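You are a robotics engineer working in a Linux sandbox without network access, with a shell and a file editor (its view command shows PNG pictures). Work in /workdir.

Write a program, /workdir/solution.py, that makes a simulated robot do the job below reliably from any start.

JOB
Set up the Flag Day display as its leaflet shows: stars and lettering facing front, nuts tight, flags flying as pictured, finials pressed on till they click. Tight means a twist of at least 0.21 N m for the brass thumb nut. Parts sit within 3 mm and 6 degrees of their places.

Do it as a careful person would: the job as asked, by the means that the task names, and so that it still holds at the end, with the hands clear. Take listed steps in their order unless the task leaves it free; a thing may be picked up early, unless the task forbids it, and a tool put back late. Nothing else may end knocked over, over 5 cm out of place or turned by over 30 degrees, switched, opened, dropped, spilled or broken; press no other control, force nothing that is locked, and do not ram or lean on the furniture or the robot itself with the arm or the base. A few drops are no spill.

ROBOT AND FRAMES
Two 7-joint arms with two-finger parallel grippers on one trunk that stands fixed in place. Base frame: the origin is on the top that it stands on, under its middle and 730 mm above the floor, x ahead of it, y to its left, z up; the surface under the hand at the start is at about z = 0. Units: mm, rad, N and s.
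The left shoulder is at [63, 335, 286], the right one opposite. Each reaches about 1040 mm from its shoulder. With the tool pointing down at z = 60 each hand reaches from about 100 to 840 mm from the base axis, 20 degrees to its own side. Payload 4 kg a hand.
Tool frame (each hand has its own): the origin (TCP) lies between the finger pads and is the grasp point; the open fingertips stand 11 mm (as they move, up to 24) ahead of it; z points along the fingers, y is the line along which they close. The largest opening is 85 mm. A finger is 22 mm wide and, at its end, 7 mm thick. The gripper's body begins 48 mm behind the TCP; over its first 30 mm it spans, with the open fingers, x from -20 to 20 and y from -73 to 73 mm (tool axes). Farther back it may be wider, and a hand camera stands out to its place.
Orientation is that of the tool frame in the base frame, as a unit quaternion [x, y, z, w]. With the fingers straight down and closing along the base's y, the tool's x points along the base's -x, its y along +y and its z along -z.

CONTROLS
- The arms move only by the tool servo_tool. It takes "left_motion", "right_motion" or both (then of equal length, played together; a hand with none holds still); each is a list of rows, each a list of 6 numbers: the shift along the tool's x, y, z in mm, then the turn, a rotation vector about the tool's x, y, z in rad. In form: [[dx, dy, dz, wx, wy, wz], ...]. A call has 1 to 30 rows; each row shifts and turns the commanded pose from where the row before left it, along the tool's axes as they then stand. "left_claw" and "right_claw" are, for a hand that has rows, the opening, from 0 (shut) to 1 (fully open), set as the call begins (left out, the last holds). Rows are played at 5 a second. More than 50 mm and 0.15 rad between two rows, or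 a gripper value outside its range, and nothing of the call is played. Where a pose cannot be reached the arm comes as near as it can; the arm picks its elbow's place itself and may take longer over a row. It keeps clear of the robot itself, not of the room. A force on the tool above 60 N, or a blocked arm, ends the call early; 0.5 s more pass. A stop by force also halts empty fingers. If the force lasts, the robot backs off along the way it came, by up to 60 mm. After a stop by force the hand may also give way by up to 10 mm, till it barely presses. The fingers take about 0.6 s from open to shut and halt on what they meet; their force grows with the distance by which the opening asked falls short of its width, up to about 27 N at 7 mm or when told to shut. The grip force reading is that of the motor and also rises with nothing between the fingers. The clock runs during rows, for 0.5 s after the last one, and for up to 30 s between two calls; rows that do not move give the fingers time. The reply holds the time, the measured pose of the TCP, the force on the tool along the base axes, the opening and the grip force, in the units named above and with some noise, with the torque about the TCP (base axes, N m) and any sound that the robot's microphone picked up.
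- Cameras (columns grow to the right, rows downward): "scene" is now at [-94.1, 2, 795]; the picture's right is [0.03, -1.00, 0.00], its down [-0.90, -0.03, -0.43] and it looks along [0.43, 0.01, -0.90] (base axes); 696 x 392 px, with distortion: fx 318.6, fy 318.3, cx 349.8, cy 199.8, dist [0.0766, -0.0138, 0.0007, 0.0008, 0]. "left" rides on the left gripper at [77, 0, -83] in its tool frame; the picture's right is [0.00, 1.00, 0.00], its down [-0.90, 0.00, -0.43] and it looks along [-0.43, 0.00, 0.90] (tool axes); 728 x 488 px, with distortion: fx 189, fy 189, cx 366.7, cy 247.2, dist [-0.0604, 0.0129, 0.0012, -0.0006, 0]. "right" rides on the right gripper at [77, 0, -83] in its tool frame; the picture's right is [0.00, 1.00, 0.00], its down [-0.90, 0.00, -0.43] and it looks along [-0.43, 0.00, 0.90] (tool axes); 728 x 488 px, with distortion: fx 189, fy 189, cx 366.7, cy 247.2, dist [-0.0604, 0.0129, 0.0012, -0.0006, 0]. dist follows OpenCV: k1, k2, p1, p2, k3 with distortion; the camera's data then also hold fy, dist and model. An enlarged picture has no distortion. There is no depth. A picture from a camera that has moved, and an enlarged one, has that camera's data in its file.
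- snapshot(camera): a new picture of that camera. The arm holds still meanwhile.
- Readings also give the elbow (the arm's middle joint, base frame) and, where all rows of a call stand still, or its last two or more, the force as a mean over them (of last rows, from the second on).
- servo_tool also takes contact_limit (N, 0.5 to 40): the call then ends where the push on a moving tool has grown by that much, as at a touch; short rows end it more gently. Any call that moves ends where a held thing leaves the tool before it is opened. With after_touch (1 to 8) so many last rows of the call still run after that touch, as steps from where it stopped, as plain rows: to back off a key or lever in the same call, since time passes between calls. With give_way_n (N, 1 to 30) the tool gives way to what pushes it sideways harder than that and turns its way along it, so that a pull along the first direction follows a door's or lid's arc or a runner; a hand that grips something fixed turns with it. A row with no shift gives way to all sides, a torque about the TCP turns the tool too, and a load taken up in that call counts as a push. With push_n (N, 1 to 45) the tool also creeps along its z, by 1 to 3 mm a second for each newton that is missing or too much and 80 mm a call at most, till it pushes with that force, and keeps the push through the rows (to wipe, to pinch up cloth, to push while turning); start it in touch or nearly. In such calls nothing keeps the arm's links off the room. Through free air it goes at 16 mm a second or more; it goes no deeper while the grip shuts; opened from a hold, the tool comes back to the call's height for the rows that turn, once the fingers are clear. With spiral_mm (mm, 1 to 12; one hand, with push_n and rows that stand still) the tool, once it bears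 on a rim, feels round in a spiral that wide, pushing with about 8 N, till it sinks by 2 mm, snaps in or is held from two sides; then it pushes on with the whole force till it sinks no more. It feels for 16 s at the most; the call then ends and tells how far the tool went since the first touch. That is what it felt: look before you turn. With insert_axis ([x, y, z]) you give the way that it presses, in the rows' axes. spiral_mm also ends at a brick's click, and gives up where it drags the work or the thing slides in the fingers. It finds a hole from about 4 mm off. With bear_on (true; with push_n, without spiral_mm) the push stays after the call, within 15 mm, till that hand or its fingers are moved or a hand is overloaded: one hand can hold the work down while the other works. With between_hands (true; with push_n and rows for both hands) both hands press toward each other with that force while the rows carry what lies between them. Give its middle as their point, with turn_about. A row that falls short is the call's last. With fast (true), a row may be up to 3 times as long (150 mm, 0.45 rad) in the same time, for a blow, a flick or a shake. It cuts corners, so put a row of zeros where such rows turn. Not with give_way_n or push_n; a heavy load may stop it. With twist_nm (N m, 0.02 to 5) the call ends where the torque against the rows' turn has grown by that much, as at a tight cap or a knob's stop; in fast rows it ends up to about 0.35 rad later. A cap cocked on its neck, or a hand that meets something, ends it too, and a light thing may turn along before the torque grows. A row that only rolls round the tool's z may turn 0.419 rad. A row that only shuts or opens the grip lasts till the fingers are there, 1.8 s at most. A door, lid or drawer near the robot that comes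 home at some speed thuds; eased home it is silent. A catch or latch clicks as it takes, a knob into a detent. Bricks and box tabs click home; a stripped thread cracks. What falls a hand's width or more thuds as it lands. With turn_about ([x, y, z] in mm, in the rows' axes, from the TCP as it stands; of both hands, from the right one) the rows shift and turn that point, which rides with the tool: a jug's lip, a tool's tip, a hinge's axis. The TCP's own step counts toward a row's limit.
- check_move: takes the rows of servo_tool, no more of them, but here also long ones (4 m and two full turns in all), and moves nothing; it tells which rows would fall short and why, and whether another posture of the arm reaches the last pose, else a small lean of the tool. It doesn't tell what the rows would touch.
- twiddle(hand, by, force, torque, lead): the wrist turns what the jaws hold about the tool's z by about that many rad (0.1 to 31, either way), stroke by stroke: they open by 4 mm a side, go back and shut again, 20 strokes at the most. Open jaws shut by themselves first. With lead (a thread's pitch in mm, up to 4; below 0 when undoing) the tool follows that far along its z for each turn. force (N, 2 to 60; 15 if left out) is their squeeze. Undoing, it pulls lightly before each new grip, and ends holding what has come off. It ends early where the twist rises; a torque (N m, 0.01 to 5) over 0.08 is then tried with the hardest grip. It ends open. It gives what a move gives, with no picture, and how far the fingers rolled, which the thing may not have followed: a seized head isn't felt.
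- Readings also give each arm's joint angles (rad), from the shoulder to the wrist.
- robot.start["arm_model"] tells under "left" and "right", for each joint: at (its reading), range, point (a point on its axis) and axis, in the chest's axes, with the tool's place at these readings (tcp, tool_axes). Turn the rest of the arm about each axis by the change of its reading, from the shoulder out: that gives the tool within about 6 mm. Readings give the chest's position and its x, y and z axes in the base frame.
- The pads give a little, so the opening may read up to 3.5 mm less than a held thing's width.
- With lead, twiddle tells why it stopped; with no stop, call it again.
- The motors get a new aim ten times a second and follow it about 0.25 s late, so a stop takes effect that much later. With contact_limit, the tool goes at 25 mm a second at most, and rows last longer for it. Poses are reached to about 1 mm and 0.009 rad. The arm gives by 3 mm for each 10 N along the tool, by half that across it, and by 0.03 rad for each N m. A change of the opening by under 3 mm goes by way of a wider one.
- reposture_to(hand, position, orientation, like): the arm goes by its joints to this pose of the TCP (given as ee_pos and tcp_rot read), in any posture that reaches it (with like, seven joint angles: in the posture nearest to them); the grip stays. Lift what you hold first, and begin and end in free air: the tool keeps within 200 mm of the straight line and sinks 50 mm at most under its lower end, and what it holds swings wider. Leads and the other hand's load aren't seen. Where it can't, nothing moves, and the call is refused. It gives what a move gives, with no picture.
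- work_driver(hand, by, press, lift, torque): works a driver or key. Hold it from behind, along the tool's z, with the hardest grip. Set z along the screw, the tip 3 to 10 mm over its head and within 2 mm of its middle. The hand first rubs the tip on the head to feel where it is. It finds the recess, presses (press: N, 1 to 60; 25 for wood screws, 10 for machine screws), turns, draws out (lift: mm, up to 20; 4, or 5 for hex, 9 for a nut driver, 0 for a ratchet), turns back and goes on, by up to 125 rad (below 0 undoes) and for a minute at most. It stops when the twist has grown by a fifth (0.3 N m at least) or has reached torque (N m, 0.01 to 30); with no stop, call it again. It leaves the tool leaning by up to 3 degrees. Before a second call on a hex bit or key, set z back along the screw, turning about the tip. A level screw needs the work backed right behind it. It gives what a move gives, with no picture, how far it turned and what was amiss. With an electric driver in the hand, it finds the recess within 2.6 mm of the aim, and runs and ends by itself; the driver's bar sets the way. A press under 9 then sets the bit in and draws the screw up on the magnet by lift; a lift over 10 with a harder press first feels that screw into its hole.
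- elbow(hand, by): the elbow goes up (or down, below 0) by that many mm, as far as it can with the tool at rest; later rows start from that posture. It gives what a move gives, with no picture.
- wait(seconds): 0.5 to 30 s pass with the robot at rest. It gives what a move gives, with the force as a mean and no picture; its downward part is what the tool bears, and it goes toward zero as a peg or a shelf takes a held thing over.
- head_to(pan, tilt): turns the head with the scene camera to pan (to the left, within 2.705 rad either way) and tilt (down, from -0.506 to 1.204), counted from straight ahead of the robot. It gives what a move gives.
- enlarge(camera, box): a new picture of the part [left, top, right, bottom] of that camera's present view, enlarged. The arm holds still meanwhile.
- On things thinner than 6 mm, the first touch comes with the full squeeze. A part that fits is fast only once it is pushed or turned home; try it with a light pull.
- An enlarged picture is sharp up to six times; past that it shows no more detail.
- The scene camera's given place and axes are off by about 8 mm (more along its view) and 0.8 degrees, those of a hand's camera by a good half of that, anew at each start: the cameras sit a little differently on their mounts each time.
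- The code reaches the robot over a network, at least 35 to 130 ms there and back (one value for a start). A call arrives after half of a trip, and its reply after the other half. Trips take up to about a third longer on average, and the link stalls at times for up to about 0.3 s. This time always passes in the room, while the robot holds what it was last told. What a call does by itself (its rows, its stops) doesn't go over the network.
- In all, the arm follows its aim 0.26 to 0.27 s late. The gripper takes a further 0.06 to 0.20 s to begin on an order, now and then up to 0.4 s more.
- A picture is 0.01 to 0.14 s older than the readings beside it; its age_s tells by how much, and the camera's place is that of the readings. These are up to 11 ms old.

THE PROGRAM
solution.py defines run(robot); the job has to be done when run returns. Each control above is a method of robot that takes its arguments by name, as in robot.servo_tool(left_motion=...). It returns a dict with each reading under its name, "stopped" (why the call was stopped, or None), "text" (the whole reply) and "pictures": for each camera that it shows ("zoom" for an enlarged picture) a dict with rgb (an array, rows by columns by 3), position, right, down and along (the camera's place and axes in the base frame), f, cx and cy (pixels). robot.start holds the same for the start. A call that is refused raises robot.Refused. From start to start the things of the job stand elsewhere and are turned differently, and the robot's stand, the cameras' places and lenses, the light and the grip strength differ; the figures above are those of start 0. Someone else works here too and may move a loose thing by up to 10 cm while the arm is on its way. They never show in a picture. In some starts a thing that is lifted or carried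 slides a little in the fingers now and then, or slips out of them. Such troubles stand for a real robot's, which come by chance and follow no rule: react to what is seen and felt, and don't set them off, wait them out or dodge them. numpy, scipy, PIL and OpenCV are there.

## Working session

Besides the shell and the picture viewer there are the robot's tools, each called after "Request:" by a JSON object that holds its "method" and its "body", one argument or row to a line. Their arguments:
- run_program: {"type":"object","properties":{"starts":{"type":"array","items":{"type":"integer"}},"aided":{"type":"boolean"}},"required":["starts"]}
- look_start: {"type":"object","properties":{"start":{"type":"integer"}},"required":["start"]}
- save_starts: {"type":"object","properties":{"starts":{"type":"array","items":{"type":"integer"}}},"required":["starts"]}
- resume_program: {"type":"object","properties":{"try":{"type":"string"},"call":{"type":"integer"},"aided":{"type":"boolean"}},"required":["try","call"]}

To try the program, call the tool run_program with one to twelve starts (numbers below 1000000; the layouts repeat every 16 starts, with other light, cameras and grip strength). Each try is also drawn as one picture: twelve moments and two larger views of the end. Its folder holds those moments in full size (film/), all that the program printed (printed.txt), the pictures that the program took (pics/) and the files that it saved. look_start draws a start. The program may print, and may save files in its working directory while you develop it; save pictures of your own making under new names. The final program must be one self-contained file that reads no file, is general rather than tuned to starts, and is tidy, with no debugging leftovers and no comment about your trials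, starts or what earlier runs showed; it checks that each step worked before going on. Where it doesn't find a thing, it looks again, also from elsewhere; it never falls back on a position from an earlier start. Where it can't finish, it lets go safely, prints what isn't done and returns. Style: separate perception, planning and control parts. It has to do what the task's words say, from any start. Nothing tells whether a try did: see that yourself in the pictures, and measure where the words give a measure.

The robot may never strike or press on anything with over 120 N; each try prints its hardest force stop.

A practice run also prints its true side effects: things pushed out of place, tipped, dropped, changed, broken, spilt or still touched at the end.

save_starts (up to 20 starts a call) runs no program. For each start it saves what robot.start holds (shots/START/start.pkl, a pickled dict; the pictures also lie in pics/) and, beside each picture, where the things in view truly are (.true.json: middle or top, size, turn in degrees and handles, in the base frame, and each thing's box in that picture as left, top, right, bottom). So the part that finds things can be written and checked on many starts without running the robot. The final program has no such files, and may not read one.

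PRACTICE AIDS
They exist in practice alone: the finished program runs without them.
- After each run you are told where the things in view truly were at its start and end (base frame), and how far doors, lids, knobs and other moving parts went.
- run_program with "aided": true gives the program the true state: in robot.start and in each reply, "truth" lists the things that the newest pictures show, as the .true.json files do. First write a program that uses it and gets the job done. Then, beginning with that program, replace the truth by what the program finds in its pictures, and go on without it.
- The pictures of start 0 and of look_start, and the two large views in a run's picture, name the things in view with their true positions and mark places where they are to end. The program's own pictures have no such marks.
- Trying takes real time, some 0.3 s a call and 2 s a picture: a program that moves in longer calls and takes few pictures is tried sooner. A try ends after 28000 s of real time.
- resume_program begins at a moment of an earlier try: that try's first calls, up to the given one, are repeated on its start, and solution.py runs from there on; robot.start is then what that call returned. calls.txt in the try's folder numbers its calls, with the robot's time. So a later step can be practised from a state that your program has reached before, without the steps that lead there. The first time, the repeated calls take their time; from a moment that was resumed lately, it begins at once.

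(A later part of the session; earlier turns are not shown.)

```bash
cd /workdir; cat src/a_models.py
```

```text
"""Sets up the Flag Day display in the order of its leaflet.

Parts of this file: geometry, models of the kit, perception, planning, control, the job.
Lengths are in mm and angles in rad; a pose is a 4 x 4 matrix, in the base frame unless said otherwise.
"""
from contextlib import suppress
from dataclasses import dataclass, field, replace
from functools import cached_property
from itertools import product

import cv2
import numpy as np
from scipy.optimize import linear_sum_assignment
from scipy.spatial.transform import Rotation

# ======================================================================================
# Geometry
# ======================================================================================

X, Y, Z = np.eye(3)
DEG = np.pi / 180
LEVEL = np.eye(4)


def frame(position=(0, 0, 0), rotation=np.eye(3)):
    pose = np.eye(4)
    pose[:3, :3], pose[:3, 3] = rotation, position
    return pose


def shift(x=0.0, y=0.0, z=0.0):
    return frame((x, y, z))


def turn(vector):
    return frame(rotation=cv2.Rodrigues(np.asarray(vector, float))[0])


def nudge(twist):
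    """The pose for three shifts and a rotation vector."""
    return shift(*twist[:3]) @ turn(twist[3:6])


def inverse(pose):
    return frame(-pose[:3, :3].T @ pose[:3, 3], pose[:3, :3].T)


def carry(pose, points):
    return np.asarray(points, float) @ pose[:3, :3].T + pose[:3, 3]


def carry_each(poses, points):
    """The points as each of the poses carries them: an array of poses by points by 3."""
    return points @ poses[:, :3, :3].transpose(0, 2, 1) + poses[:, None, :3, 3]


def rotation_vector(pose):
    return Rotation.from_matrix(pose[:3, :3]).as_rotvec()


def angle_between(a, b):
    return np.linalg.norm(rotation_vector(inverse(a) @ b))


def distance(a, b):
    return np.linalg.norm(a[:3, 3] - b[:3, 3])


def blend(a, b, share):
    """The pose at that share of the straight way from a to b."""
    rotation = (a @ turn(share * rotation_vector(inverse(a) @ b)))[:3, :3]
    return frame(a[:3, 3] + share * (b[:3, 3] - a[:3, 3]), rotation)


def from_axes(position, axes):
    left, _, right = np.linalg.svd(np.transpose(axes))
    return frame(position, left @ right)


def on_table(x, y, yaw=0.0):
    return shift(x, y) @ turn(yaw * Z)


def heading(pose):
    return np.arctan2(pose[1, 0], pose[0, 0])


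def upright(pose):
    return pose[2, 2] > 0.65


def unit(vector):
    return vector / (np.linalg.norm(vector, axis=-1, keepdims=True) + 1e-12)


@dataclass(eq=False)
class Box:
    pose: np.ndarray
    half: np.ndarray

    @staticmethod
    def spanning(xs, ys, zs):
        ends = np.array([xs, ys, zs], float)
        return Box(frame(ends.mean(axis=1)), np.abs(ends[:, 1] - ends[:, 0]) / 2)

    @staticmethod
    def along(start, end, radius):
        """The box around a link."""
        axis = unit(end - start)
        side = unit(np.cross(axis, (0.01, 1.0, 0.0)))
        pose = from_axes((start + end) / 2, (side, np.cross(axis, side), axis))
        return Box(pose, radius + Z * np.linalg.norm(end - start) / 2)

    def moved(self, pose):
        return type(self)(pose @ self.pose, self.half)

    def corners(self):
        return carry(self.pose, np.array(list(product((-1, 1), repeat=3))) * self.half)

    def gaps(self, points):
        """How far the points lie outside the box; below zero inside it."""
        return signed_length(np.abs(carry(inverse(self.pose), points)) - self.half)

    def crossing(self, eye, points):
        """At which shares of the way from the eye to each point the ray enters and leaves the box."""
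        back = inverse(self.pose)
        start = carry(back, eye)
        ray = carry(back, points) - start + 1e-9
        a, b = (-self.half - start) / ray, (self.half - start) / ray
        return np.minimum(a, b).max(axis=1), np.minimum(np.maximum(a, b).min(axis=1), 0.995)

    def hides(self, eye, points):
        enter, leave = self.crossing(eye, points)
        return (0 < enter) & (enter < leave)


class Drum(Box):
    """The cylinder about y that fits into the box."""

    def gaps(self, points):
        local = carry(inverse(self.pose), points)
        beyond = np.stack([np.hypot(local[..., 0], local[..., 2]), np.abs(local[..., 1])], axis=-1) - self.half[:2]
        return signed_length(beyond)

    def hides(self, eye, points):
        shares = np.linspace(*self.crossing(eye, points), 12, axis=1)
        inside = self.gaps(eye + shares[..., None] * (points - eye)[:, None]) < 0
        return super().hides(eye, points) & inside.any(axis=1)


def signed_length(beyond):
    return np.linalg.norm(np.maximum(beyond, 0), axis=-1) + np.minimum(beyond.max(axis=-1), 0)


def ring(radius, z=0.0, count=36):
    angle = np.linspace(0, 2 * np.pi, count, endpoint=False)
    return np.c_[radius * np.cos(angle), radius * np.sin(angle), np.full(count, z)]


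def oblong(dx, dy):
    return np.array([(-dx, -dy, 0), (dx, -dy, 0), (dx, dy, 0), (-dx, dy, 0)], float)


def lathe(*profile, count=36):
    """The points of a convex body of revolution, from (z, radius) pairs."""
    return np.vstack([ring(radius, z, count) for z, radius in profile])


def block(xs, ys, zs):
    return Box.spanning(xs, ys, zs).corners()


def balls(radius, xs, ys, zs):
    return np.array([(*centre, radius) for centre in product(xs, ys, zs)], float)


# ======================================================================================
# Models of the kit, the room and the hand
# A part's origin is the middle of its underside; x runs to the display's right, y to its back.
# ======================================================================================

FOOT_TOP, PLINTH_HEIGHT, EAR_HEIGHT, DOME_RADIUS = 17.8, 12.0, 14.0, 64.0
STUD_X, STUD_Y, STUD_TOP, STUD_HOLE = 98.0, 12.0, 54.0, 3.65
SLOT_Y, SLOT_HALF, SLOT_DEPTH = -40.0, (50.6, 3.3), 12.0
PLAQUE_HALF, PLAQUE_HEIGHT, HOLDER_FLOOR, HOLDER_TOP = 50.0, 42.0, 5.0, 16.0
NUT_HEIGHT, THREAD_LENGTH, THREAD_PITCH, TIGHT = 14.0, 7.3, 1.0, 0.21
FINIAL_HEIGHT, FINIAL_SOCKET = 34.0, 10.0
STAFF_RADIUS, SOCKET_RADIUS, SOCKET_DEPTH, RACK_FLOOR, RACK_TOP = 4.0, 4.2, 30.0, 10.0, 36.0
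STAFF_LENGTH = {"white": 180.0, "blue": 165.0, "red": 150.0}
BANNER_LENGTH, BANNER_HEIGHT, BANNER_DROP = 74.0, 48.0, 16.0
SAG = 2 * DEG       # a flag leans this much towards its banner, in the rack and in its socket
RACK_PITCH, RACK_ORDER = 56.0, ("white", "blue", "blue", "red", "red")
LEAFLET_HALF, LEAFLET_SLANT, LEAFLET_LEAN = 210.0, 297.0, 25 * DEG

# The arch's sockets in the leaflet's order: staff colour, lean to the right, y. Banners fly to the side they lean to.
SOCKETS = [("white", 0.0, 15.0), ("blue", 22 * DEG, 0.0), ("blue", -22 * DEG, 0.0),
           ("red", 44 * DEG, -15.0), ("red", -44 * DEG, -15.0)]


def socket_mouth(lean, y):
    """A socket's mouth in the arch's frame, with z out of the socket and x the way its banner flies."""
    return shift(y=y) @ turn(lean * Y) @ shift(z=DOME_RADIUS) @ turn((np.pi if lean < 0 else 0.0) * Z)


def sagged(pose, pivot):
    """A flag's pose once it has leant over about that height of its staff."""
    return pose @ shift(z=pivot) @ turn(SAG * Y) @ shift(z=-pivot)


def finial_seat(colour):
    """Where a finial sits, in the frame of the flag of that colour."""
    return shift(z=STAFF_LENGTH[colour] - FINIAL_SOCKET)


def rack_slot(number):
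    """Where a flag stands in the rack, whose origin is under the first flag and whose x is the way the banners fly."""
    return sagged(shift(0, -number * RACK_PITCH, RACK_FLOOR), 100)


@dataclass(eq=False)
class Shape:
    """What a kind of thing looks like and how much room it takes, in its own frame."""
    name: str
    colour: str
    pieces: list                                    # convex point sets that make up its outline
    boxes: list                                     # its bulk as an obstacle
    balls: np.ndarray = None                        # its bulk when carried
    holes: list = field(default_factory=list)       # rims of dark holes, anticlockwise seen from outside
    creases: list = field(default_factory=list)     # rims of faces that show within the outline, likewise
    falls: list = field(default_factory=list)       # how else it can lie on the table; the nearest to standing first
    period: float = 2 * np.pi                       # the turn about z after which its outline repeats

    @cached_property
    def points(self):
        return np.vstack(self.pieces)

    @cached_property
    def middle(self):
        return (self.points.min(axis=0) + self.points.max(axis=0)) / 2

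    @cached_property
    def reach(self):
        return np.linalg.norm(self.points - self.middle, axis=1).max()

    @property
    def height(self):
        return self.points[:, 2].max()


def foot_shape():
    slot, top = oblong(*SLOT_HALF) + (0, SLOT_Y, FOOT_TOP), oblong(125, 55) + (0, 0, FOOT_TOP)
    studs = [Box.spanning((x - 3, x + 3), (STUD_Y - 3, STUD_Y + 3), (FOOT_TOP, STUD_TOP)) for x in (-STUD_X, STUD_X)]
    body = Box.spanning((-125, 125), (-55, 55), (0, FOOT_TOP))
    return Shape("foot", "iron", [body.corners()], [body] + studs, holes=[slot], creases=[top], period=np.pi)


def stud_holes(z):
    return [ring(STUD_HOLE, z) + (x, 0, 0) for x in (-STUD_X, STUD_X)]


def plinth_shape():
    body = Box.spanning((-116, 116), (-29, 29), (0, PLINTH_HEIGHT))
    return Shape("plinth", "red", [body.corners()], [body], balls(7, np.linspace(-110, 110, 15), (-23, 0, 23), [7]),
                 stud_holes(PLINTH_HEIGHT), period=np.pi)


def arch_shape():
    angle = np.linspace(0, np.pi, 41)
    dome = np.array([(DOME_RADIUS * np.cos(a), y, DOME_RADIUS * np.sin(a)) for a in angle for y in (-27, 27)])
    ears = Box.spanning((-112, 112), (-18, 18), (0, EAR_HEIGHT))
    drum = Drum(np.eye(4), np.array([DOME_RADIUS, 27, DOME_RADIUS]))
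    sockets = [carry(socket_mouth(lean, y), ring(SOCKET_RADIUS, -1.8)) for _, lean, y in SOCKETS]
    bulk = np.vstack([balls(8, np.linspace(-105, 105, 15), (-11, 11), [8]), balls(14, (-48, -16, 16, 48), (-14, 14), [15]),
                      balls(24, (-20, 20), [0], [38])])
    return Shape("arch", "blue", [dome, ears.corners()], [ears, drum], bulk, stud_holes(EAR_HEIGHT) + sockets,
                 period=np.pi)


def nut_shape():
    wheel = carry(turn(15 * DEG * Z), lathe((3.3, 14), (NUT_HEIGHT - 0.3, 14), (NUT_HEIGHT, 13.7), count=12))
    falls = [shift(z=13.7) @ turn(90 * DEG * Y), shift(z=NUT_HEIGHT) @ turn(np.pi * Y)]
    return Shape("nut", "gold", [wheel, lathe((0, 8), (3.3, 8), count=24)], [Box.spanning((-12, 12), (-12, 12), (0, NUT_HEIGHT))],
                 balls(7, (-6, 6), (-6, 6), [7]), falls=falls, period=30 * DEG)


def plaque_shape(hidden=0.0):
    """The plaque, or what shows of it above that height. Its corners are a little rounded."""
    body = Box.spanning((-PLAQUE_HALF, PLAQUE_HALF), (-3, 3), (hidden, PLAQUE_HEIGHT))
    outline = np.vstack([block((-PLAQUE_HALF + x, PLAQUE_HALF - x), (-3, 3), (hidden + z, PLAQUE_HEIGHT)) for x, z in ((0, 1), (1, 0))])
    on_end = [shift(z=PLAQUE_HALF) @ turn(sense * 90 * DEG * Y) for sense in (1, -1)]
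    flat = [shift(z=3) @ turn(sense * 90 * DEG * X) for sense in (1, -1)]
    return Shape("plaque", "white", [outline], [body], balls(4, np.linspace(-46, 46, 9), [0], (4, 21, 38)),
                 creases=[oblong(PLAQUE_HALF, 3) + PLAQUE_HEIGHT * Z], falls=on_end + flat, period=np.pi)


def flag_shape(colour):
    top, r = STAFF_LENGTH[colour], STAFF_RADIUS
    staff = lathe((0, 2.45), (0.4, 3.2), (1.5, r), (top - 1.5, r), (top - 0.4, 3.2), (top, 2.45))
    low, high = top - BANNER_DROP - BANNER_HEIGHT, top - BANNER_DROP
    boxes = [Box.spanning((-r, r), (-r, r), (0, top)), Box.spanning((r, r + BANNER_LENGTH), (-1, 1), (low, high))]
    bulk = np.vstack([balls(r, [0], [0], np.linspace(r, top - r, 16)),
                      balls(4, np.linspace(12, BANNER_LENGTH, 6), [0], np.linspace(low + 4, high - 4, 4))])
    return Shape(colour + " flag", colour, [staff], boxes, bulk, creases=[ring(2.45, top)])


def finial_shape():
    pieces = [lathe((0, 7.5), (13.5, 7.5), (15, 5.5)),
              lathe((16, 5.5), (18, 7.3), (20, 8.0), (23, 7.4), (27, 5.4), (31, 3.1), (FINIAL_HEIGHT, 1.0))]
    return Shape("finial", "gold", pieces, [Box.spanning((-7, 7), (-7, 7), (0, FINIAL_HEIGHT))],
                 balls(7, [0], [0], (7, 17, 27)), falls=[shift(z=7.5) @ turn(88.6 * DEG * Y)], period=0.0)


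def leaflet_shape():
    sheet = Box.spanning((-LEAFLET_HALF, LEAFLET_HALF), (0, 3), (0, LEAFLET_SLANT)).moved(turn(-LEAFLET_LEAN * X))
    prop = Box.spanning((-LEAFLET_HALF, LEAFLET_HALF), (70, 190), (0, 150))
    return Shape("leaflet", "white", [sheet.corners()], [sheet, prop])


FOOT, PLINTH, ARCH, NUT, FINIAL, LEAFLET = (make() for make in (foot_shape, plinth_shape, arch_shape, nut_shape,
                                                                finial_shape, leaflet_shape))
PLAQUE, PLAQUE_IN_HOLDER = plaque_shape(), plaque_shape(HOLDER_TOP - HOLDER_FLOOR)
FLAGS = {colour: flag_shape(colour) for colour in STAFF_LENGTH}

KIT = {PLINTH: 1, ARCH: 1, NUT: 2, PLAQUE: 1, FINIAL: 5} | {shape: RACK_ORDER.count(colour) for colour, shape in FLAGS.items()}


def standing(shape):
    """What shows of a part as the kit is laid out, and its pose over the table."""
    return (PLAQUE_IN_HOLDER, shift(z=HOLDER_FLOOR)) if shape is PLAQUE else (shape, LEVEL)


def ways_to_lie(shape):
    return [standing(shape)] + [(shape, rest) for rest in shape.falls]


RACK = Box.spanning((-27, 21), (-4 * RACK_PITCH - 33, 33), (0, RACK_TOP))
HOLDER = Box.spanning((-62, 62), (-18, 18), (0, HOLDER_TOP + 3))

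TOOL_DOWN = turn(np.pi * Y)
FULL_OPENING, WRIST_BACK, CAMERA_AT = 85.0, 309.0, (77.0, 0.0, -83.0)
TRUNK = [Box.spanning((-50, 50), (-50, 50), (0, 45)), Box.spanning((-110, 92), (-27, 27), (60, 112)),
         Box.spanning((-18, 18), (-18, 18), (0, 720)).moved(shift(-8, 0, 110) @ turn(-16 * DEG * Y)),
         Box.spanning((-220, -50), (-70, 70), (740, 900))]


def fingertip(opening):
    """How far the fingertips stand ahead of the TCP."""
    return np.interp(opening, (0, 15, 29, 45, 59, 72, 85), (24.3, 24.4, 23.7, 21.8, 19.0, 15.5, 11.0))


def hand_balls(opening):
    """The bulk of the gripper with its cameras, in the tool frame."""
    tip, y = fingertip(opening), opening / 2

    def pair(radius, xs, side, zs):
        return balls(radius, xs, (-side, side), zs)

    return np.vstack([pair(3.5, (-7.5, 0, 7.5), y + 3.5, [tip - 3.5]), pair(6, (-5, 5), y + 6, (tip - 11, tip - 21, tip - 31)),
                      pair(9, (-4, 4), y + 19, [tip - 48]), pair(9, (-9, 9), y + 4, [tip - 50]),
                      pair(13, [0], 31 + 0.65 * y, [tip - 65]), pair(14, [0], 45 + y / 3, [-68]), pair(21, [0], 14, [-69]),
                      pair(17, [-42], 10, (-93, -114)), pair(25, [81], 8, [-101]), pair(27, [55], 26, [-160]),
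                      balls(41, [0], [0], (-108, -140))])


def hand_boxes(opening):
    """What the hand hides from its own camera, in the tool frame."""
    tip, y = fingertip(opening), opening / 2
    boxes = [Box.spanning((-21, 21), (-45, 45), (-85, -48))]
    for side in (-1, 1):
        boxes.append(Box.spanning((-12, 12), (side * (y + 0.3), side * (y + 13)), (tip - 40, tip + 0.7)))
        boxes.append(Box.spanning((-19, 19), (side * (y + 0.3), side * (y + 40)), (-80, tip - 33)))
    return boxes
```

```bash
cd /workdir; sed -n 1,330p src/b_perception.py
```

```text
# ======================================================================================
# Perception
# ======================================================================================

def ramp(value, off, on):
    return np.clip((value - off) / (on - off), 0, 1)


# Colour classes, from the logarithms of red/green, blue/green and brightness relative to the table's wood.
COLOURS = {
    "gold": lambda r, b, light: ramp(b + np.minimum(r, 0) - np.clip(light, 0, 0.2), -0.33, -0.55) * ramp(np.abs(r - 0.15), 0.55, 0.35),
    "red": lambda r, b, light: ramp(r, 0.35, 0.65),
    "blue": lambda r, b, light: ramp(b, 0.4, 0.6) * ramp(r, 0.2, 0.05) * ramp(light, 0.1, -0.2),
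    "iron": lambda r, b, light: ramp(b, 0.05, 0.18) * ramp(b, 0.6, 0.45) * ramp(np.abs(r + 0.15), 0.35, 0.2)
    * ramp(light, -0.2, -0.45),
    "white": lambda r, b, light: ramp(b - r, 0.06, 0.2) * ramp(b, 0.5, 0.38) * ramp(light, -0.7, -0.45)
    * ramp(r, -0.45, -0.3),
}


class View:
    """A picture as a pinhole camera sees it, with that camera's pose."""

    def __init__(self, picture, pose):
        self.rgb, self.pose = np.ascontiguousarray(picture["rgb"]), pose
        self.f, self.centre = picture["f"], np.array([picture["cx"], picture["cy"]])
        if "dist" in picture:
            lens = np.array([[self.f, 0, picture["cx"]], [0, picture["fy"], picture["cy"]], [0, 0, 1]])
            flat = np.array([[self.f, 0, picture["cx"]], [0, self.f, picture["cy"]], [0, 0, 1]])
            self.rgb = cv2.undistort(self.rgb, lens, np.asarray(picture["dist"], float), None, flat)
        self.size = np.array(self.rgb.shape[1::-1])
        self.smooth = cv2.GaussianBlur(self.rgb.astype(np.float32), (0, 0), 0.8)
        self.wood = None        # the table's colour in this camera
        self.tool = None        # the tool's pose, for a hand camera
        self.screens = []       # boxes that hide what lies behind them
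        self._classes = {}

    @property
    def eye(self):
        return self.pose[:3, 3]

    def pinhole(self, local):
        return local[..., :2] / np.maximum(local[..., 2:], 1.0) * self.f + self.centre

    def project(self, points):
        return self.pinhole(carry(inverse(self.pose), points))

    def depth(self, points):
        return carry(inverse(self.pose), points)[..., 2]

    def ground(self, pixel, z):
        """The point at height z that the pixel shows."""
        ray = self.pose[:3, :3] @ np.append((np.asarray(pixel) - self.centre) / self.f, 1.0)
        return self.eye + ray * (z - self.eye[2]) / min(ray[2], -1e-3)

    def within(self, pixels, border=3):
        return ((pixels >= border) & (pixels < self.size - 1 - border)).all(axis=-1)

    def shows(self, points):
        shown = self.within(self.project(points)) & (self.depth(points) > 10)
        for box in self.screens:
            shown &= ~box.hides(self.eye, points)
        return shown

    def tints(self):
        logs = np.log((self.smooth + 3) / (self.wood + 3)).astype(np.float32)
        return logs[..., 0] - logs[..., 1], logs[..., 2] - logs[..., 1], logs[..., 1]

    def likeness(self, colour):
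        if colour not in self._classes:
            self._classes[colour] = COLOURS[colour](*self.tints()).astype(np.float32)
        return self._classes[colour]

    def evidence(self, colour):
        """+1 where a pixel has the colour, -1 where it has not, 0 where the view is blocked."""
        signed = 2 * self.likeness(colour) - 1
        for box in self.screens:
            if self.depth(box.corners()).min() > 5:
                paint(signed, [self.project(box.corners())], 0.0)
        return signed


def sample(image, pixels):
    pixels = np.asarray(pixels, np.float32)
    grid = pixels.reshape(-1, pixels.shape[-2], 2)
    values = cv2.remap(image, grid, None, cv2.INTER_LINEAR, borderMode=cv2.BORDER_CONSTANT)
    return values.reshape(pixels.shape[:-1] + image.shape[2:])


def paint(image, pixel_sets, value):
    for pixels in pixel_sets:
        hull = cv2.convexHull(np.clip(pixels * 8, -3e5, 3e5).round().astype(np.int32))
        cv2.fillConvexPoly(image, hull, value, shift=3)
    return image


def wood_colour(view):
    """The table's colour: the median of the wood-like pixels in front of the robot."""
    points = np.array(list(product(range(120, 560, 8), range(-350, 350, 8), [0])), float)
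    colours = sample(view.smooth, view.project(points[view.shows(points)])) + 1
    red, blue = np.log(colours[:, 0] / colours[:, 1]), np.log(colours[:, 2] / colours[:, 1])
    warmth = np.where((colours[:, 1] > 45) & (red < 0.6), red - blue, 0.0)
    typical = np.percentile(warmth, 75)
    return np.median(colours[np.abs(warmth - typical) < 0.08], axis=0)


# ---- Fitting a shape's edges to pictures ----

def walk(corners, pixels, spacing):
    """Points and directions along a closed polygon, about that many pixels apart."""
    lengths = np.minimum(np.linalg.norm(np.roll(pixels, -1, axis=0) - pixels, axis=1), 1500.0)
    ends = np.cumsum(lengths)
    marks = np.linspace(0, ends[-1], max(20, int(ends[-1] / spacing)), endpoint=False) + 0.01 * ends[-1]
    marks %= ends[-1] + 1e-9
    side = np.minimum(np.searchsorted(ends, marks), len(ends) - 1)
    steps = (np.roll(corners, -1, axis=0) - corners)[side]
    share = 1 - (ends[side] - marks) / (lengths[side] + 1e-9)
    return corners[side] + steps * np.clip(share, 0, 1)[:, None], unit(steps)


OUTLINE, HOLE, CREASE = range(3)
STRONG = 12     # a step in colour that counts as an edge whatever the colours are


def visible_edges(shape, local, view):
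    """Points on the shape's edges in its own frame, their outward directions in the picture, and their kinds.
    local is the shape's pose in the camera's frame."""
    def pixels_of(points):
        return view.pinhole(carry(local, points))

    def dots(loop, kind):
        points, along = walk(loop, pixels_of(loop), 5.0)
        tangent = unit(pixels_of(points + 0.05 * along) - pixels_of(points))
        winding = np.sign(cv2.contourArea(pixels_of(loop).astype(np.float32), oriented=True))
        normals = winding * np.c_[tangent[:, 1], -tangent[:, 0]]
        keep = (kind == HOLE) | ((sample(cover, pixels_of(points) + 2.5 * normals) < 60) == (kind == OUTLINE))
        return points[keep], normals[keep], np.full(keep.sum(), kind)

    def facing(rim):
        return unit(np.cross(rim[1] - rim[0], rim[2] - rim[1])) @ unit(inverse(local)[:3, 3] - rim[0])

    loops = [piece[cv2.convexHull(pixels_of(piece).astype(np.float32), returnPoints=False).ravel()] for piece in shape.pieces]
    cover = paint(np.zeros(view.size[::-1], np.uint8), [pixels_of(loop) for loop in loops], 255)
    found = [dots(loop, OUTLINE) for loop in loops] + [dots(rim, HOLE) for rim in shape.holes if facing(rim) > 0.6]
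    found += [dots(rim, CREASE) for rim in shape.creases if facing(rim) > 0.2]
    points, normals, kinds = (np.concatenate(column) for column in zip(*found))
    shown = view.shows(carry(view.pose @ local, points))
    return points[shown], normals[shown], kinds[shown]


def find_edges(view, colour, pixels, normals, kinds, reach, fringe):
    """For each pixel, how far along its normal the picture's edge lies, and whether there is one.
    Colours are judged fringe pixels to either side of the edge, since shiny things mirror their background near it."""
    offsets, kinds = np.arange(-reach - 3, reach + 3.01, 0.5), kinds[:, None]
    line = pixels[:, None] + offsets[None, :, None] * normals[:, None]
    across = np.c_[-normals[:, 1], normals[:, 0]][:, None]
    profile = sum(sample(view.smooth, line + k * across) for k in (-1.2, 0, 1.2)) / 3
    inside, outside = (sample(view.likeness(colour), line[:, 6:-6] + k * normals[:, None]) for k in (-fringe, fringe))
    change = profile[:, 4:] - profile[:, :-4]
    slope = np.where(kinds == HOLE, np.maximum(change.sum(axis=2), 0) / np.sqrt(3), np.linalg.norm(change, axis=2))
    middle = slope[:, 4:-4]
    peak = (middle >= slope[:, 3:-5]) & (middle >= slope[:, 5:-3]) & (middle > 4)
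    fitting = np.choose(kinds, [(0.1 + inside) * (1.15 - outside), 1 / (1 + profile[:, :-12].mean(axis=2) / 15), 0.5 + inside])
    score = peak * np.sqrt(middle) * fitting * np.exp(-0.5 * (offsets[6:-6] / (0.8 * reach)) ** 2)
    rows, best = np.arange(len(pixels)), score.argmax(axis=1)
    before, at, after = (slope[rows, best + 4 + k] for k in (-2, 0, 2))
    fine = np.clip(0.5 * (before - after) / np.minimum(before - 2 * at + after, -1e-6), -0.5, 0.5)
    sure = (kinds != OUTLINE) | (inside > 0.2) | (middle > STRONG)
    return offsets[6:-6][best] + fine, (sure & (score > 0))[rows, best]


def swung(pose, axes, turns):
    """The pose, turned in several ways about the x and y of the axes."""
    moves = np.tile(np.eye(4), (len(turns), 1, 1))
    moves[:, :3, :3] = Rotation.from_rotvec(np.c_[turns, np.zeros(len(turns))]).as_matrix()
    return axes @ moves @ inverse(axes) @ pose


def edge_scores(shape, view, guess, poses):
    """For each of these poses near the guess, how well the shape's edges lie on those of the picture, from 0 to 1."""
    points, normals, _ = visible_edges(shape, inverse(view.pose) @ guess, view)
    if len(points) < 8:
        return np.zeros(len(poses))
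    pixels = view.project(carry_each(poses, points))
    across = normals * max(1.0, 0.25 * view.f / np.median(view.depth(carry(guess, points))))
    along = across[:, ::-1] * (-1, 1)
    steps, slants = (np.linalg.norm(sample(view.smooth, pixels + way) - sample(view.smooth, pixels - way), axis=2) for way in (across, along))
    strength = np.maximum(steps - slants, 0) * view.within(pixels, 6)
    weights = 1 / (3 + (normals @ normals.T > 0.85).sum(axis=1))      # a long straight edge tells no more than a short one
    return strength / (strength + 8) @ weights / weights.sum()


def disc(radius, pitch):
    spots = np.array(list(product(np.arange(-radius, radius + 1e-6, pitch), repeat=2)))
    return spots[np.linalg.norm(spots, axis=1) <= radius]


@dataclass(eq=False)
class Fit:
    values: np.ndarray          # the fitted parameters
    spread: np.ndarray          # their standard errors
    count: int = 0              # the number of points on the visible outline that the pictures confirm
    total: int = 0              # the number of all its points
    weakest: float = 0.0        # the confirmed share of its least confirmed side
    pose: np.ndarray = None

    @property
    def support(self):
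        return self.count / max(self.total, 1)

    @property
    def score(self):
        return 2 * self.count - self.total

    def holds(self, support=0.6, weakest=0.0):
        return self.support >= support and self.weakest >= weakest and self.count >= 15


def weakest_side(normals, confirmed):
    """The least share of confirmed points among the four sides of an outline."""
    angles = np.arctan2(normals[:, 1], normals[:, 0])
    sides = np.round((angles - np.angle(np.exp(4j * angles).sum()) / 4) / (np.pi / 2)).astype(int) % 4
    return min((confirmed[sides == side].mean() for side in range(4) if np.sum(sides == side) >= 3), default=0.0)


@dataclass(eq=False)
class Edges:
    """A shape's visible edge points and where one picture shows them."""
    view: View
    points: np.ndarray
    normals: np.ndarray
    kinds: np.ndarray
    seen_at: np.ndarray
    found: np.ndarray
    tolerance: np.ndarray

    def misses(self, local):
        return ((self.view.pinhole(carry(local, self.points)) - self.seen_at) * self.normals).sum(axis=1)


def match_edges(shape, local, view, reach):
    points, normals, kinds = visible_edges(shape, local, view)
    if not len(points):
        return None
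    placed = carry(local, points)
    pixels, per_mm = view.pinhole(placed), view.f / np.median(placed[:, 2])
    span = int(np.clip(max(reach, 0.7) * per_mm, 3, 70))
    offset, found = find_edges(view, shape.colour, pixels, normals, kinds, span, max(3.0, 0.9 * per_mm))
    return Edges(view, points, normals, kinds, pixels + offset[:, None] * normals, found, np.full(len(points), span / 6))


def align(shape, views, local_pose, sigma, reach):
    """Finds the parameters for which the shape's edges meet those of the pictures.
    local_pose(values, view) is the shape's pose in the camera's frame; sigma is each parameter's prior spread, and
    reach is how many mm the edges may be off at first."""
    def gather(name):
        return np.concatenate([getattr(edges, name) for edges in matches])

    def misses(trial):
        return np.concatenate([edges.misses(local_pose(trial, edges.view)) for edges in matches])

    sigma = np.asarray(sigma, float)
    free, values = np.flatnonzero(sigma), np.zeros(len(sigma))
    for share in (1.0, 1.0, 0.5, 0.25, 0.0, 0.0, 0.0):
        matches = [edges for view in views if (edges := match_edges(shape, local_pose(values, view), view, share * reach))]
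        if not matches or gather("found").sum() < 8:
            return Fit(values, sigma)
        found, tolerance, on_outline = gather("found"), gather("tolerance"), gather("kinds") == OUTLINE
        errors = misses(values)
        slopes = [(misses(values + 1e-4 * sigma * np.eye(len(sigma))[k]) - errors) / 1e-4 for k in free]
        slopes, swell = np.transpose(slopes + [0.5 * on_outline]), 0.0      # blur makes a whole outline swell or shrink
        for loosen in (4, 2, 1, 1, 1):
            weights = found / (1 + (errors / (loosen * tolerance)) ** 2) / (2 * tolerance) ** 2
            normal = slopes.T @ (slopes * weights[:, None]) + np.eye(len(free) + 1)
            step = -np.linalg.solve(normal, slopes.T @ (weights * errors) + np.append(values[free] / sigma[free], swell))
            values[free] += step[:-1] * sigma[free]
            errors, swell = errors + slopes @ step, swell + step[-1]
    spread = sigma.copy()
    spread[free] *= np.sqrt(np.diag(np.linalg.inv(normal)))[:-1]
    confirmed = (found & (np.abs(errors) < 3 * tolerance))[on_outline]
    return Fit(values, spread, int(confirmed.sum()), len(confirmed), weakest_side(gather("normals")[on_outline], confirmed))


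def fit_pose(shape, views, guess, axes, sigma, reach):
    """Refines a pose by shifts along and turns about the given axes."""
    rest = inverse(axes) @ guess
    fit = align(shape, views, lambda values, view: inverse(view.pose) @ axes @ nudge(values) @ rest, sigma, reach)
    fit.pose = axes @ nudge(fit.values) @ rest
    return fit


def fit_on_table(shape, views, guess, reach):
    spin = 0.3 if shape.period or guess[2, 2] < 0.9 else 0.0
    return fit_pose(shape, views, guess, frame(guess[:3, 3]), (30, 30, 0, 0, 0, spin), reach)


def grip_axes(view, part, pads):
    """Axes at the middle of the pads: y along the closing line, z along the part's (or its x, if it is held by its top and bottom)."""
    closing = view.tool[:3, 1]
    along = part[:3, 2] if abs(closing @ part[:3, 2]) < 0.7 else part[:3, 0]
    return from_axes(pads, (np.cross(closing, along), closing, along))


def fit_held(shape, view, guess, pads, slide, pivot, reach=6):
    """A part between the fingers, which may have slid along its own z and pivoted about the pads by about that much."""
    sigma = (2, 0.7, slide, 0.01, pivot, 0.2 if shape is NUT else 0.005)
    return fit_pose(shape, [view], guess, grip_axes(view, guess, pads), sigma, reach)


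def colour_breaks(view, poses):
    """For a staff in each of these poses, the greatest step in colour along the middle of its lower end (if that shows)."""
    near_rim = STAFF_RADIUS * unit(carry(inverse(poses[0]), view.eye) * (1, 1, 0)) + 1.5 * Z
    ends = carry_each(poses, near_rim[None])
    rays = unit(ends - view.eye)
    line = ends + np.arange(1.0, 16, 0.5)[:, None] * unit(np.cross(rays, np.cross(poses[:, None, :3, 2], rays)))
    shown = view.shows(line.reshape(-1, 3)).reshape(len(poses), -1)
    steps = np.linalg.norm(np.diff(sample(view.smooth, view.project(line)), axis=1), axis=2)
    return np.where(shown[:, 5], (steps[:, :-4] * np.logical_and.accumulate(shown, axis=1)[:, 5:]).max(axis=1), np.inf)


def locate_held_staff(shape, view, guess, pads, swing=35.0):
    """A staff between the fingers, by its lower end, which may have swung that far and must not be mistaken for the rim
    of a hole behind it."""
    axes, length = frame(pads, view.tool[:3, :3]), np.linalg.norm(guess[:3, 3] - pads)
    asides, swings = np.arange(-2.4, 2.5, 0.4), np.arange(-swing, swing, 0.35)
    poses = swung(guess, axes, np.array(list(product(asides, swings))) / length).reshape(len(asides), -1, 4, 4)
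    tolls = 0.3 * ramp(colour_breaks(view, poses[len(asides) // 2]), 5, 20) + 0.1 * np.tanh(np.abs(swings) / 12)
    scores = edge_scores(shape, view, guess, poses.reshape(-1, 4, 4)) - np.tile(tolls, len(asides))
```

```bash
cd /workdir; sed -n 331,640p src/b_perception.py
```

```text
    start = poses.reshape(-1, 4, 4)[scores.argmax()] if view.shows(guess[None, :3, 3])[0] else guess
    return fit_held(shape, view, start, pads, 0.1, 0.01, 0)


def locate_held_plaque(view, guess, pads):
    """The plaque between the fingers. It is seen edge-on, so only its two ends tell how it has slid and pivoted."""
    axes = grip_axes(view, guess, pads)
    centred = fit_pose(PLAQUE, [view], guess, axes, (0, 0.7, 0, 0.01, 0, 0.005), 2).pose
    moves = np.array(list(product(np.arange(-14, 14, 0.4), np.arange(-0.3, 0.3, 0.008))))
    poses = swung(centred, axes, np.outer(moves[:, 1], (0, 1)))
    poses[:, :3, 3] += np.outer(moves[:, 0], axes[:3, 2])
    tolls = 0.12 * np.tanh(np.linalg.norm(moves / (12, 0.15), axis=1))
    start = poses[(edge_scores(PLAQUE, view, centred, poses) - tolls).argmax()]
    return fit_pose(PLAQUE, [view], start, axes, (0.5, 0.3, 0.5, 0.005, 0.01, 0.003), 0)


def locate_held(shape, view, guess, pads, slide):
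    """A part between the fingers, which may have moved far from the guess, or not at all."""
    def merit(fit):
        return fit.support + 0.2 * fit.weakest + 0.002 * fit.count - 0.2 * angle_between(guess, fit.pose)

    if shape is PLAQUE and abs(view.tool[:3, 1] @ guess[:3, 1]) > 0.7:
        return locate_held_plaque(view, guess, pads)
    axes, extent = frame(pads, view.tool[:3, :3]), np.linalg.norm(carry(guess, shape.points) - pads, axis=1).max()
    firm, fit = fit_held(shape, view, guess, pads, 0.1, 0.02), fit_held(shape, view, guess, pads, slide, 0.06)
    if not (firm.holds(0.75) or fit.holds(0.75)):
        pivots = np.arange(0, 0.9, min(10 / extent, 0.25))
        moves = [nudge((x, 0, z, 0, pivot, 0)) for pivot in {*pivots, *-pivots} for x, z in product((0, -8, 8), (0, 8))]
        fit = max((fit_held(shape, view, axes @ move @ inverse(axes) @ guess, pads, slide, 0.06) for move in moves), key=merit)
    near = abs((inverse(guess) @ fit.pose)[2, 3]) < 1.8 and guess[:3, 2] @ fit.pose[:3, 2] > np.cos(0.06)
    return firm if firm.support > fit.support - (0.1 if near or shape is FINIAL else 0.03) else fit


def locate_seated(shape, view, seat):
    """A part that should be in its seat, but may stand higher or askew."""
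    spin = 0.2 * (shape is NUT)
    home = fit_pose(shape, [view], seat, seat, (0.6, 0.6, 0.5, 0.01, 0.01, spin), 1.5)
    fit = fit_pose(shape, [view], seat, seat, (0.6, 0.6, 5, 0.02, 0.08 if shape is PLAQUE else 0.02, spin), 6)
    return home if home.holds(fit.support - 0.03, fit.weakest - 0.2) else fit


def fit_mount(views, mount, foot):
    """The camera's true place on the hand and the foot's pose, from pictures of the foot taken from several sides."""
    def local_pose(values, view):
        return inverse(view.tool @ mount @ nudge(values[6:])) @ foot @ nudge(values)

    fit = align(FOOT, views, local_pose, (30, 30, 0, 0, 0, 0.2, 10, 10, 10, 0.03, 0.03, 0.03), 14)
    fit.pose = foot @ nudge(fit.values)
    return fit, mount @ nudge(fit.values[6:])


# ---- Finding things whose place is not known ----

def match_outline(view, signed, shape, pose):
    """Slides the shape's outline over the evidence near that pose.
    Returns the best pose, how many pixels it explains, and how well it is filled and set off from its surroundings."""
    for _ in range(2):
        outlines = [view.project(carry(pose, piece)) for piece in shape.pieces]
        low, high = np.vstack(outlines).min(axis=0), np.vstack(outlines).max(axis=0)
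        zoom, rim, slack = 72 / (high - low).max(), 6, 34
        size = np.ceil((high - low) * zoom).astype(int) + 2 * rim + 1
        body = paint(np.zeros(size[::-1], np.float32), [(points - low) * zoom + rim for points in outlines], 1.0)
        halo = cv2.dilate(body, np.ones((2 * rim + 1,) * 2)) - cv2.dilate(body, np.ones((5, 5)))
        warp = np.c_[zoom * np.eye(2), rim + slack - zoom * low]
        patch = cv2.warpAffine(signed, warp, tuple(int(n) for n in size + 2 * slack))
        filled, around = (cv2.matchTemplate(patch, kernel / max(kernel.sum(), 1), cv2.TM_CCORR) for kernel in (body, halo))
        row, column = np.unravel_index((filled - 0.5 * around).argmax(), filled.shape)
        middle = carry(pose, shape.middle)
        moved = view.ground(view.project(middle) + (np.array([column, row]) - slack) / zoom, middle[2])
        pose = shift(*(moved - middle)) @ pose
    return pose, filled[row, column] * body.sum() / zoom ** 2, filled[row, column], -around[row, column]


def find_on_table(view, ways, allowed=lambda point: True):
    """All things that the view shows lying on the table in one of these ways, which are (shape, rest) pairs of one colour.
    Returns (shape, fit) pairs."""
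    colour, found = ways[0][0].colour, []
    signed = view.evidence(colour)
    if colour == "white":
        signed = cv2.morphologyEx(signed, cv2.MORPH_CLOSE, np.ones((5, 5)))
    for _ in range(2):
        count, labels, stats, centres = cv2.connectedComponentsWithStats((signed > 0.2).astype(np.uint8))
        known = len(found)
        for blob in sorted(range(1, count), key=lambda k: -stats[k, cv2.CC_STAT_AREA])[:25]:
            trials = [(shape, *match_outline(view, signed, shape, pose)) for shape, rest in ways
                      for pose in guesses_for(view, shape, rest, centres[blob], stats[blob, cv2.CC_STAT_AREA], allowed)]
            trials = [trial for trial in trials if trial[3] > 0.25 and trial[4] > 0.25]
            for shape, pose, *_ in sorted(trials, key=lambda trial: -trial[2] * (1 + trial[4]))[:2]:
                fit = fit_on_table(shape, [view], pose, 8 if shape.period else 3)
                if fit.holds(0.5):
                    found.append((shape, fit))
                    paint(signed, [view.project(carry(fit.pose, 1.1 * piece)) for piece in shape.pieces], -0.3)
                    break
        if len(found) == known:
            break
    return found


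def guesses_for(view, shape, rest, pixel, area, allowed):
    """Poses in which the shape, resting that way, would give a blob of about that area at that pixel."""
    middle = carry(rest, shape.middle)
    spot = view.ground(pixel, middle[2])
    if area < 12 or not allowed(spot):
        return
    period = shape.period if abs(rest[2, 2]) > 0.9 else 2 * np.pi
    for yaw in np.arange(0, period + 1e-3 * (period == 0), 12 * DEG):
        pose = on_table(spot[0], spot[1], yaw) @ shift(-middle[0], -middle[1]) @ rest
        if view.depth(carry(pose, shape.points)).min() > 20:
            full = cv2.contourArea(cv2.convexHull(view.project(carry(pose, shape.points)).astype(np.float32)))
            if 0.3 < area / max(full, 1) < 3:
                yield pose


def locate_loose(shape, views, guess, stands):
    """How a part near that pose lies, from views of two sides: on the table in any way, or else propped up on something.
    stands are boxes that it may stick in. Returns what shows of it, and the fit."""
    def near(point):
        return np.linalg.norm((point - carry(guess, shape.middle))[:2]) < 25 + shape.reach / 2

    def variants(view, pose):
        middle = carry(pose, shape.middle)
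        return [(view, pose), (view, frame(middle) @ turn(np.pi * Z) @ frame(-middle) @ pose)][:1 + (abs(pose[2, 2]) < 0.9)]

    def propped(view, pose, height):
        middle = carry(pose, shape.middle)
        raised = view.ground(view.project(middle), middle[2] + height)
        return fit_pose(shape, views, frame(raised - middle) @ pose, frame(raised), (10, 10, 10, 0.3, 0.3, 0.3), 3 + shape.reach / 8)

    starts = [(shape, views[0], guess)] + [(outline, *variant) for view, way in product(views, ways_to_lie(shape))
                                           for outline, fit in find_on_table(view, [way], near) for variant in variants(view, fit.pose)]
    for view in views:
        view.screens += stands
    outline, flat = max(((outline, fit_on_table(outline, views, pose, 3)) for outline, _, pose in starts), key=lambda pair: pair[1].score)
    if flat.holds(0.9):
        return outline, flat
    free = max((propped(view, pose, height) for (_, view, pose), height in product(starts, (0, 8, 16, 32))), key=lambda fit: fit.score)
    return (shape, free) if free.support > flat.support + 0.08 else (outline, flat)


def vote(views, colour, inside, outside, xs, ys):
    """For each shift (x, y) of two point sets, how well the first has the colour and the second has not."""
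    grid = np.stack(np.meshgrid(xs, ys, [0.0], indexing="ij"), axis=-1)[:, :, 0]
    score = np.zeros(grid.shape[:2])
    for view in views:
        signed = view.evidence(colour)
        for points, sign in ((inside, 1), (outside, -1)):
            for point in points:
                score += sign * sample(signed, view.project(grid + point)) / len(points)
    return score / (2 * len(views))


def find_leaflets(view):
    """The poses of the leaflets that lean at the back of the table."""
    lean, found = turn(-LEAFLET_LEAN * X), []
    along, up = np.linspace(-0.95, 0.95, 10) * LEAFLET_HALF, np.linspace(10, 90, 5)
    inside, outside = ([(x, 0, gap) for x in along] + [(side * (LEAFLET_HALF - gap), 0, z) for side in (-1, 1) for z in up]
                       for gap in (6, -9))
    xs, ys, yaws = np.arange(300, 760, 5.0), np.arange(-600, 1100, 8.0), np.arange(-114, -65, 3) * DEG
    scores = np.array([vote([view], "white", carry(turn(yaw * Z) @ lean, inside), carry(turn(yaw * Z) @ lean, outside), xs, ys)
                       for yaw in yaws])
    while scores.max() > 0.45:
        k, i, j = np.unravel_index(scores.argmax(), scores.shape)
        found.append(on_table(xs[i], ys[j], yaws[k]))
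        scores[:, :, np.abs(ys - ys[j]) < 2 * LEAFLET_HALF] = 0
    return found


def find_table_edge(views, ys):
    """The y, among those given, at which the wood gives way to the wall on its right; None if that does not show."""
    xs, counts = np.arange(0, 640, 6.0), 0
    sides = [np.array(list(product(xs, ys + aside, [0.0]))) for aside in (-14, -5, 5, 14)]
    for view in views:
        shown = np.all([view.shows(points) for points in sides], axis=0).reshape(len(xs), -1)
        far, wall, wood, near = (sample(view.tints()[1], view.project(points.reshape(len(xs), -1, 3))) for points in sides)
        step = np.minimum(far, wall + 0.04) - np.maximum(near, wood - 0.04)
        counts += (shown & (step > 0.07) & (np.abs(near) < 0.15)).sum(axis=0)
    return ys[counts.argmax()] if counts.max() > 50 else None


def staff_votes(views, colour, xs, ys):
    """For each spot (x, y), how much it looks as if a staff of that colour stood there in the rack."""
    heights = np.linspace(RACK_TOP + 5, RACK_FLOOR + STAFF_LENGTH[colour] - 5, 14)
    bare = heights[heights < RACK_FLOOR + STAFF_LENGTH[colour] - BANNER_DROP - BANNER_HEIGHT]
    votes = 0
    for view in views:
        beside = 11 * unit(np.cross(Z, (xs.mean(), ys.mean(), 0) - view.eye))
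        flanks = [z * Z + side * beside for z in bare for side in (-1, 1)]
        votes = votes + vote([view], colour, [z * Z for z in heights], flanks, xs, ys) / len(views)
    return votes.astype(np.float32)


def find_rack(views, xs, ys):
    """The pose of the rack, found by the staffs that stand in it."""
    maps = {colour: staff_votes(views, colour, xs, ys) for colour in STAFF_LENGTH}
    cells = np.stack(np.meshgrid(np.arange(len(ys)), np.arange(len(xs))), axis=-1)
    best, rack = -1.0, None
    for yaw in np.arange(-150, -30, 0.5) * DEG:
        offsets = [carry(turn(yaw * Z), (0, -k * RACK_PITCH, 0))[1::-1] / (xs[1] - xs[0]) for k in range(len(RACK_ORDER))]
        total = sum(np.maximum(sample(maps[colour], cells + offset), 0) for colour, offset in zip(RACK_ORDER, offsets))
        i, j = np.unravel_index(total.argmax(), total.shape)
        if total[i, j] > best:
            best, rack = total[i, j], on_table(xs[i], ys[j], yaw)
    return rack


def filled_slots(views, rack):
    """The numbers of the rack's slots in which a flag stands."""
    spots, near = carry(rack, np.outer(np.arange(len(RACK_ORDER)), -RACK_PITCH * Y)), np.arange(-3.0, 3.1)
    return [k for k, (x, y, _) in enumerate(spots) if staff_votes(views, RACK_ORDER[k], x + near, y + near).max() > 0.3]


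def fit_staff(shape, view, guess, pivot, lean):
    """A staff that stands in a hole, by its top. It may have swayed about that height, and leans by lean besides."""
    length, sways = STAFF_LENGTH[shape.colour], disc(10, 0.3)
    poses = swung(guess, guess @ shift(z=pivot), sways / (length - pivot))
    start = poses[(edge_scores(shape, view, guess, poses) - 0.0015 * (sways ** 2).sum(axis=1)).argmax()]
    return fit_pose(shape, [view], start, start @ shift(z=length), (0.6, 0.6, 0, lean, lean, 0), 0)


def fit_mounted_staff(shape, view, guess):
    """A staff that should be home in its socket, where it can lean a little."""
    axes = guess @ shift(z=SOCKET_DEPTH / 2)
    fit = fit_pose(shape, [view], guess, axes, (0.4, 0.4, 3, 0.02, 0.02, 0), 6)
    return fit if abs(fit.values[2]) > 2 + 2.5 * fit.spread[2] else fit_pose(shape, [view], guess, axes, (0.4, 0.4, 0, 0.02, 0.02, 0), 6)


def fit_crowned_staff(shape, view, guess):
    """A mounted staff by the finial on it, which tells better how it leans. Returns the fits of both."""
    seat = finial_seat(shape.colour)
    finial = fit_pose(FINIAL, [view], guess @ seat, guess @ shift(z=SOCKET_DEPTH / 2), (0.3, 0.3, 0, 0.02, 0.02, 0), 7)
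    axes = finial.pose @ shift(z=FINIAL_HEIGHT / 2)
    return fit_pose(shape, [view], finial.pose @ inverse(seat), axes, (0.1, 0.1, 0, 0.005, 0.005, 0), 2), finial


# ---- Which way round things are ----

def brightness_at(views, points):
    """The median brightness at the points, in the views that show them; None if none does."""
    values = [sample(view.smooth, view.project(points))[view.shows(points)].mean(axis=1) for view in views]
    values = np.concatenate(values)
    return np.median(values) if len(values) else None


def face_by_holes(shape, views, pose):
    """The pose or its half turn, whichever puts the shape's holes on dark spots; None if that is not clear."""
    spots = np.array([rim.mean(axis=0) for rim in shape.holes])
    spots = spots[np.abs(spots[:, 1]) > 5]
    options = [pose, pose @ turn(np.pi * Z)]
    light = [brightness_at(views, carry(option, spots)) for option in options]
    if None in light or min(light) > 0.65 * max(light):
        return None
    return options[int(np.argmin(light))]


def face_by_lettering(views, pose):
    """The plaque's pose or its half turn, whichever has the lettering on the front; None if no face is in sight."""
    face = np.array(list(product(np.linspace(-45, 45, 60), [-3.0], np.linspace(24, 38, 12))))
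    options = [pose, pose @ turn(np.pi * Z)]
    sights = [(-option[:3, 1] @ unit(view.eye - option[:3, 3]), k, view) for k, option in enumerate(options)
              for view in views if view.shows(carry(option, face)).mean() > 0.6]
    facing, k, view = max(sights, key=lambda sight: sight[0], default=(0, 0, None))
    if facing < 0.2:
        return None
    points = carry(options[k], face)
    light = sample(view.tints()[2], view.project(points))[view.shows(points)]
    inked = np.percentile(light, 85) - np.percentile(light, 10) > 0.15
    return options[k if inked else 1 - k]


def face_by_stars(views, pose):
    """Of the four poses that give the plaque this outline, the one that has its red stars where they belong; None if none shows."""
    def redness(option):
        seen = [[sample(view.likeness("red"), view.project(carry(option, star))).mean() for star in stars] for view in views
                if option[:3, 1] @ unit(option[:3, 3] - view.eye) > 0.2]
        return max((min(both) for both in seen), default=0.0)

    stars = [np.array(list(product(x + np.linspace(-4, 4, 9), [-3.0], np.linspace(23, 31, 9)))) for x in (-37, 37)]
    best = max((pose @ frame(PLAQUE.middle) @ turn(np.pi * axis) @ frame(-PLAQUE.middle) for axis in (0 * X, X, Y, Z)), key=redness)
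    trace("stars", redness(best))
    return best if redness(best) > 0.12 else None


def banner_stripes(shape):
    """Points on the middle lines of a banner's stripes beside and below its canton, and +1 for red, -1 for white."""
    top = STAFF_LENGTH[shape.colour] - BANNER_DROP
    share, stripe = (grid.ravel() for grid in np.meshgrid(np.linspace(0.04, 0.97, 24), np.arange(13)))
    keep = (share > 0.45) | (stripe > 6)
    share, stripe = share[keep], stripe[keep]
    wave = 1.1 * np.sin(3 * np.pi * share + 0.35)
    points = np.c_[STAFF_RADIUS + share * BANNER_LENGTH, wave, top - (stripe + 0.5) * BANNER_HEIGHT / 13]
    return points, 1.0 - 2 * (stripe % 2)


def find_banner(shape, view, staff):
    """Turns the staff's pose about its axis till the banner's stripes meet those in the picture.
    Returns that pose and how well they agree, from 0 to 1."""
    points, sign = banner_stripes(shape)
    redness, slides = view.tints()[0], np.arange(-2.0, 2.1, 0.5)[:, None, None] * Z

    def agreement(pose):
        shown = view.shows(carry(pose, points))
        seen = sample(redness, view.project(carry(pose, points + slides))) * shown
        seen = (seen - seen.sum(axis=1, keepdims=True) / max(shown.sum(), 1)) * shown
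        return (unit(seen) @ unit(sign - sign.mean())).max()

    poses = [staff @ turn(angle * Z) for angle in np.arange(-np.pi, np.pi, 0.5 * DEG)]
    return max(((pose, agreement(pose)) for pose in poses), key=lambda option: option[1])
```

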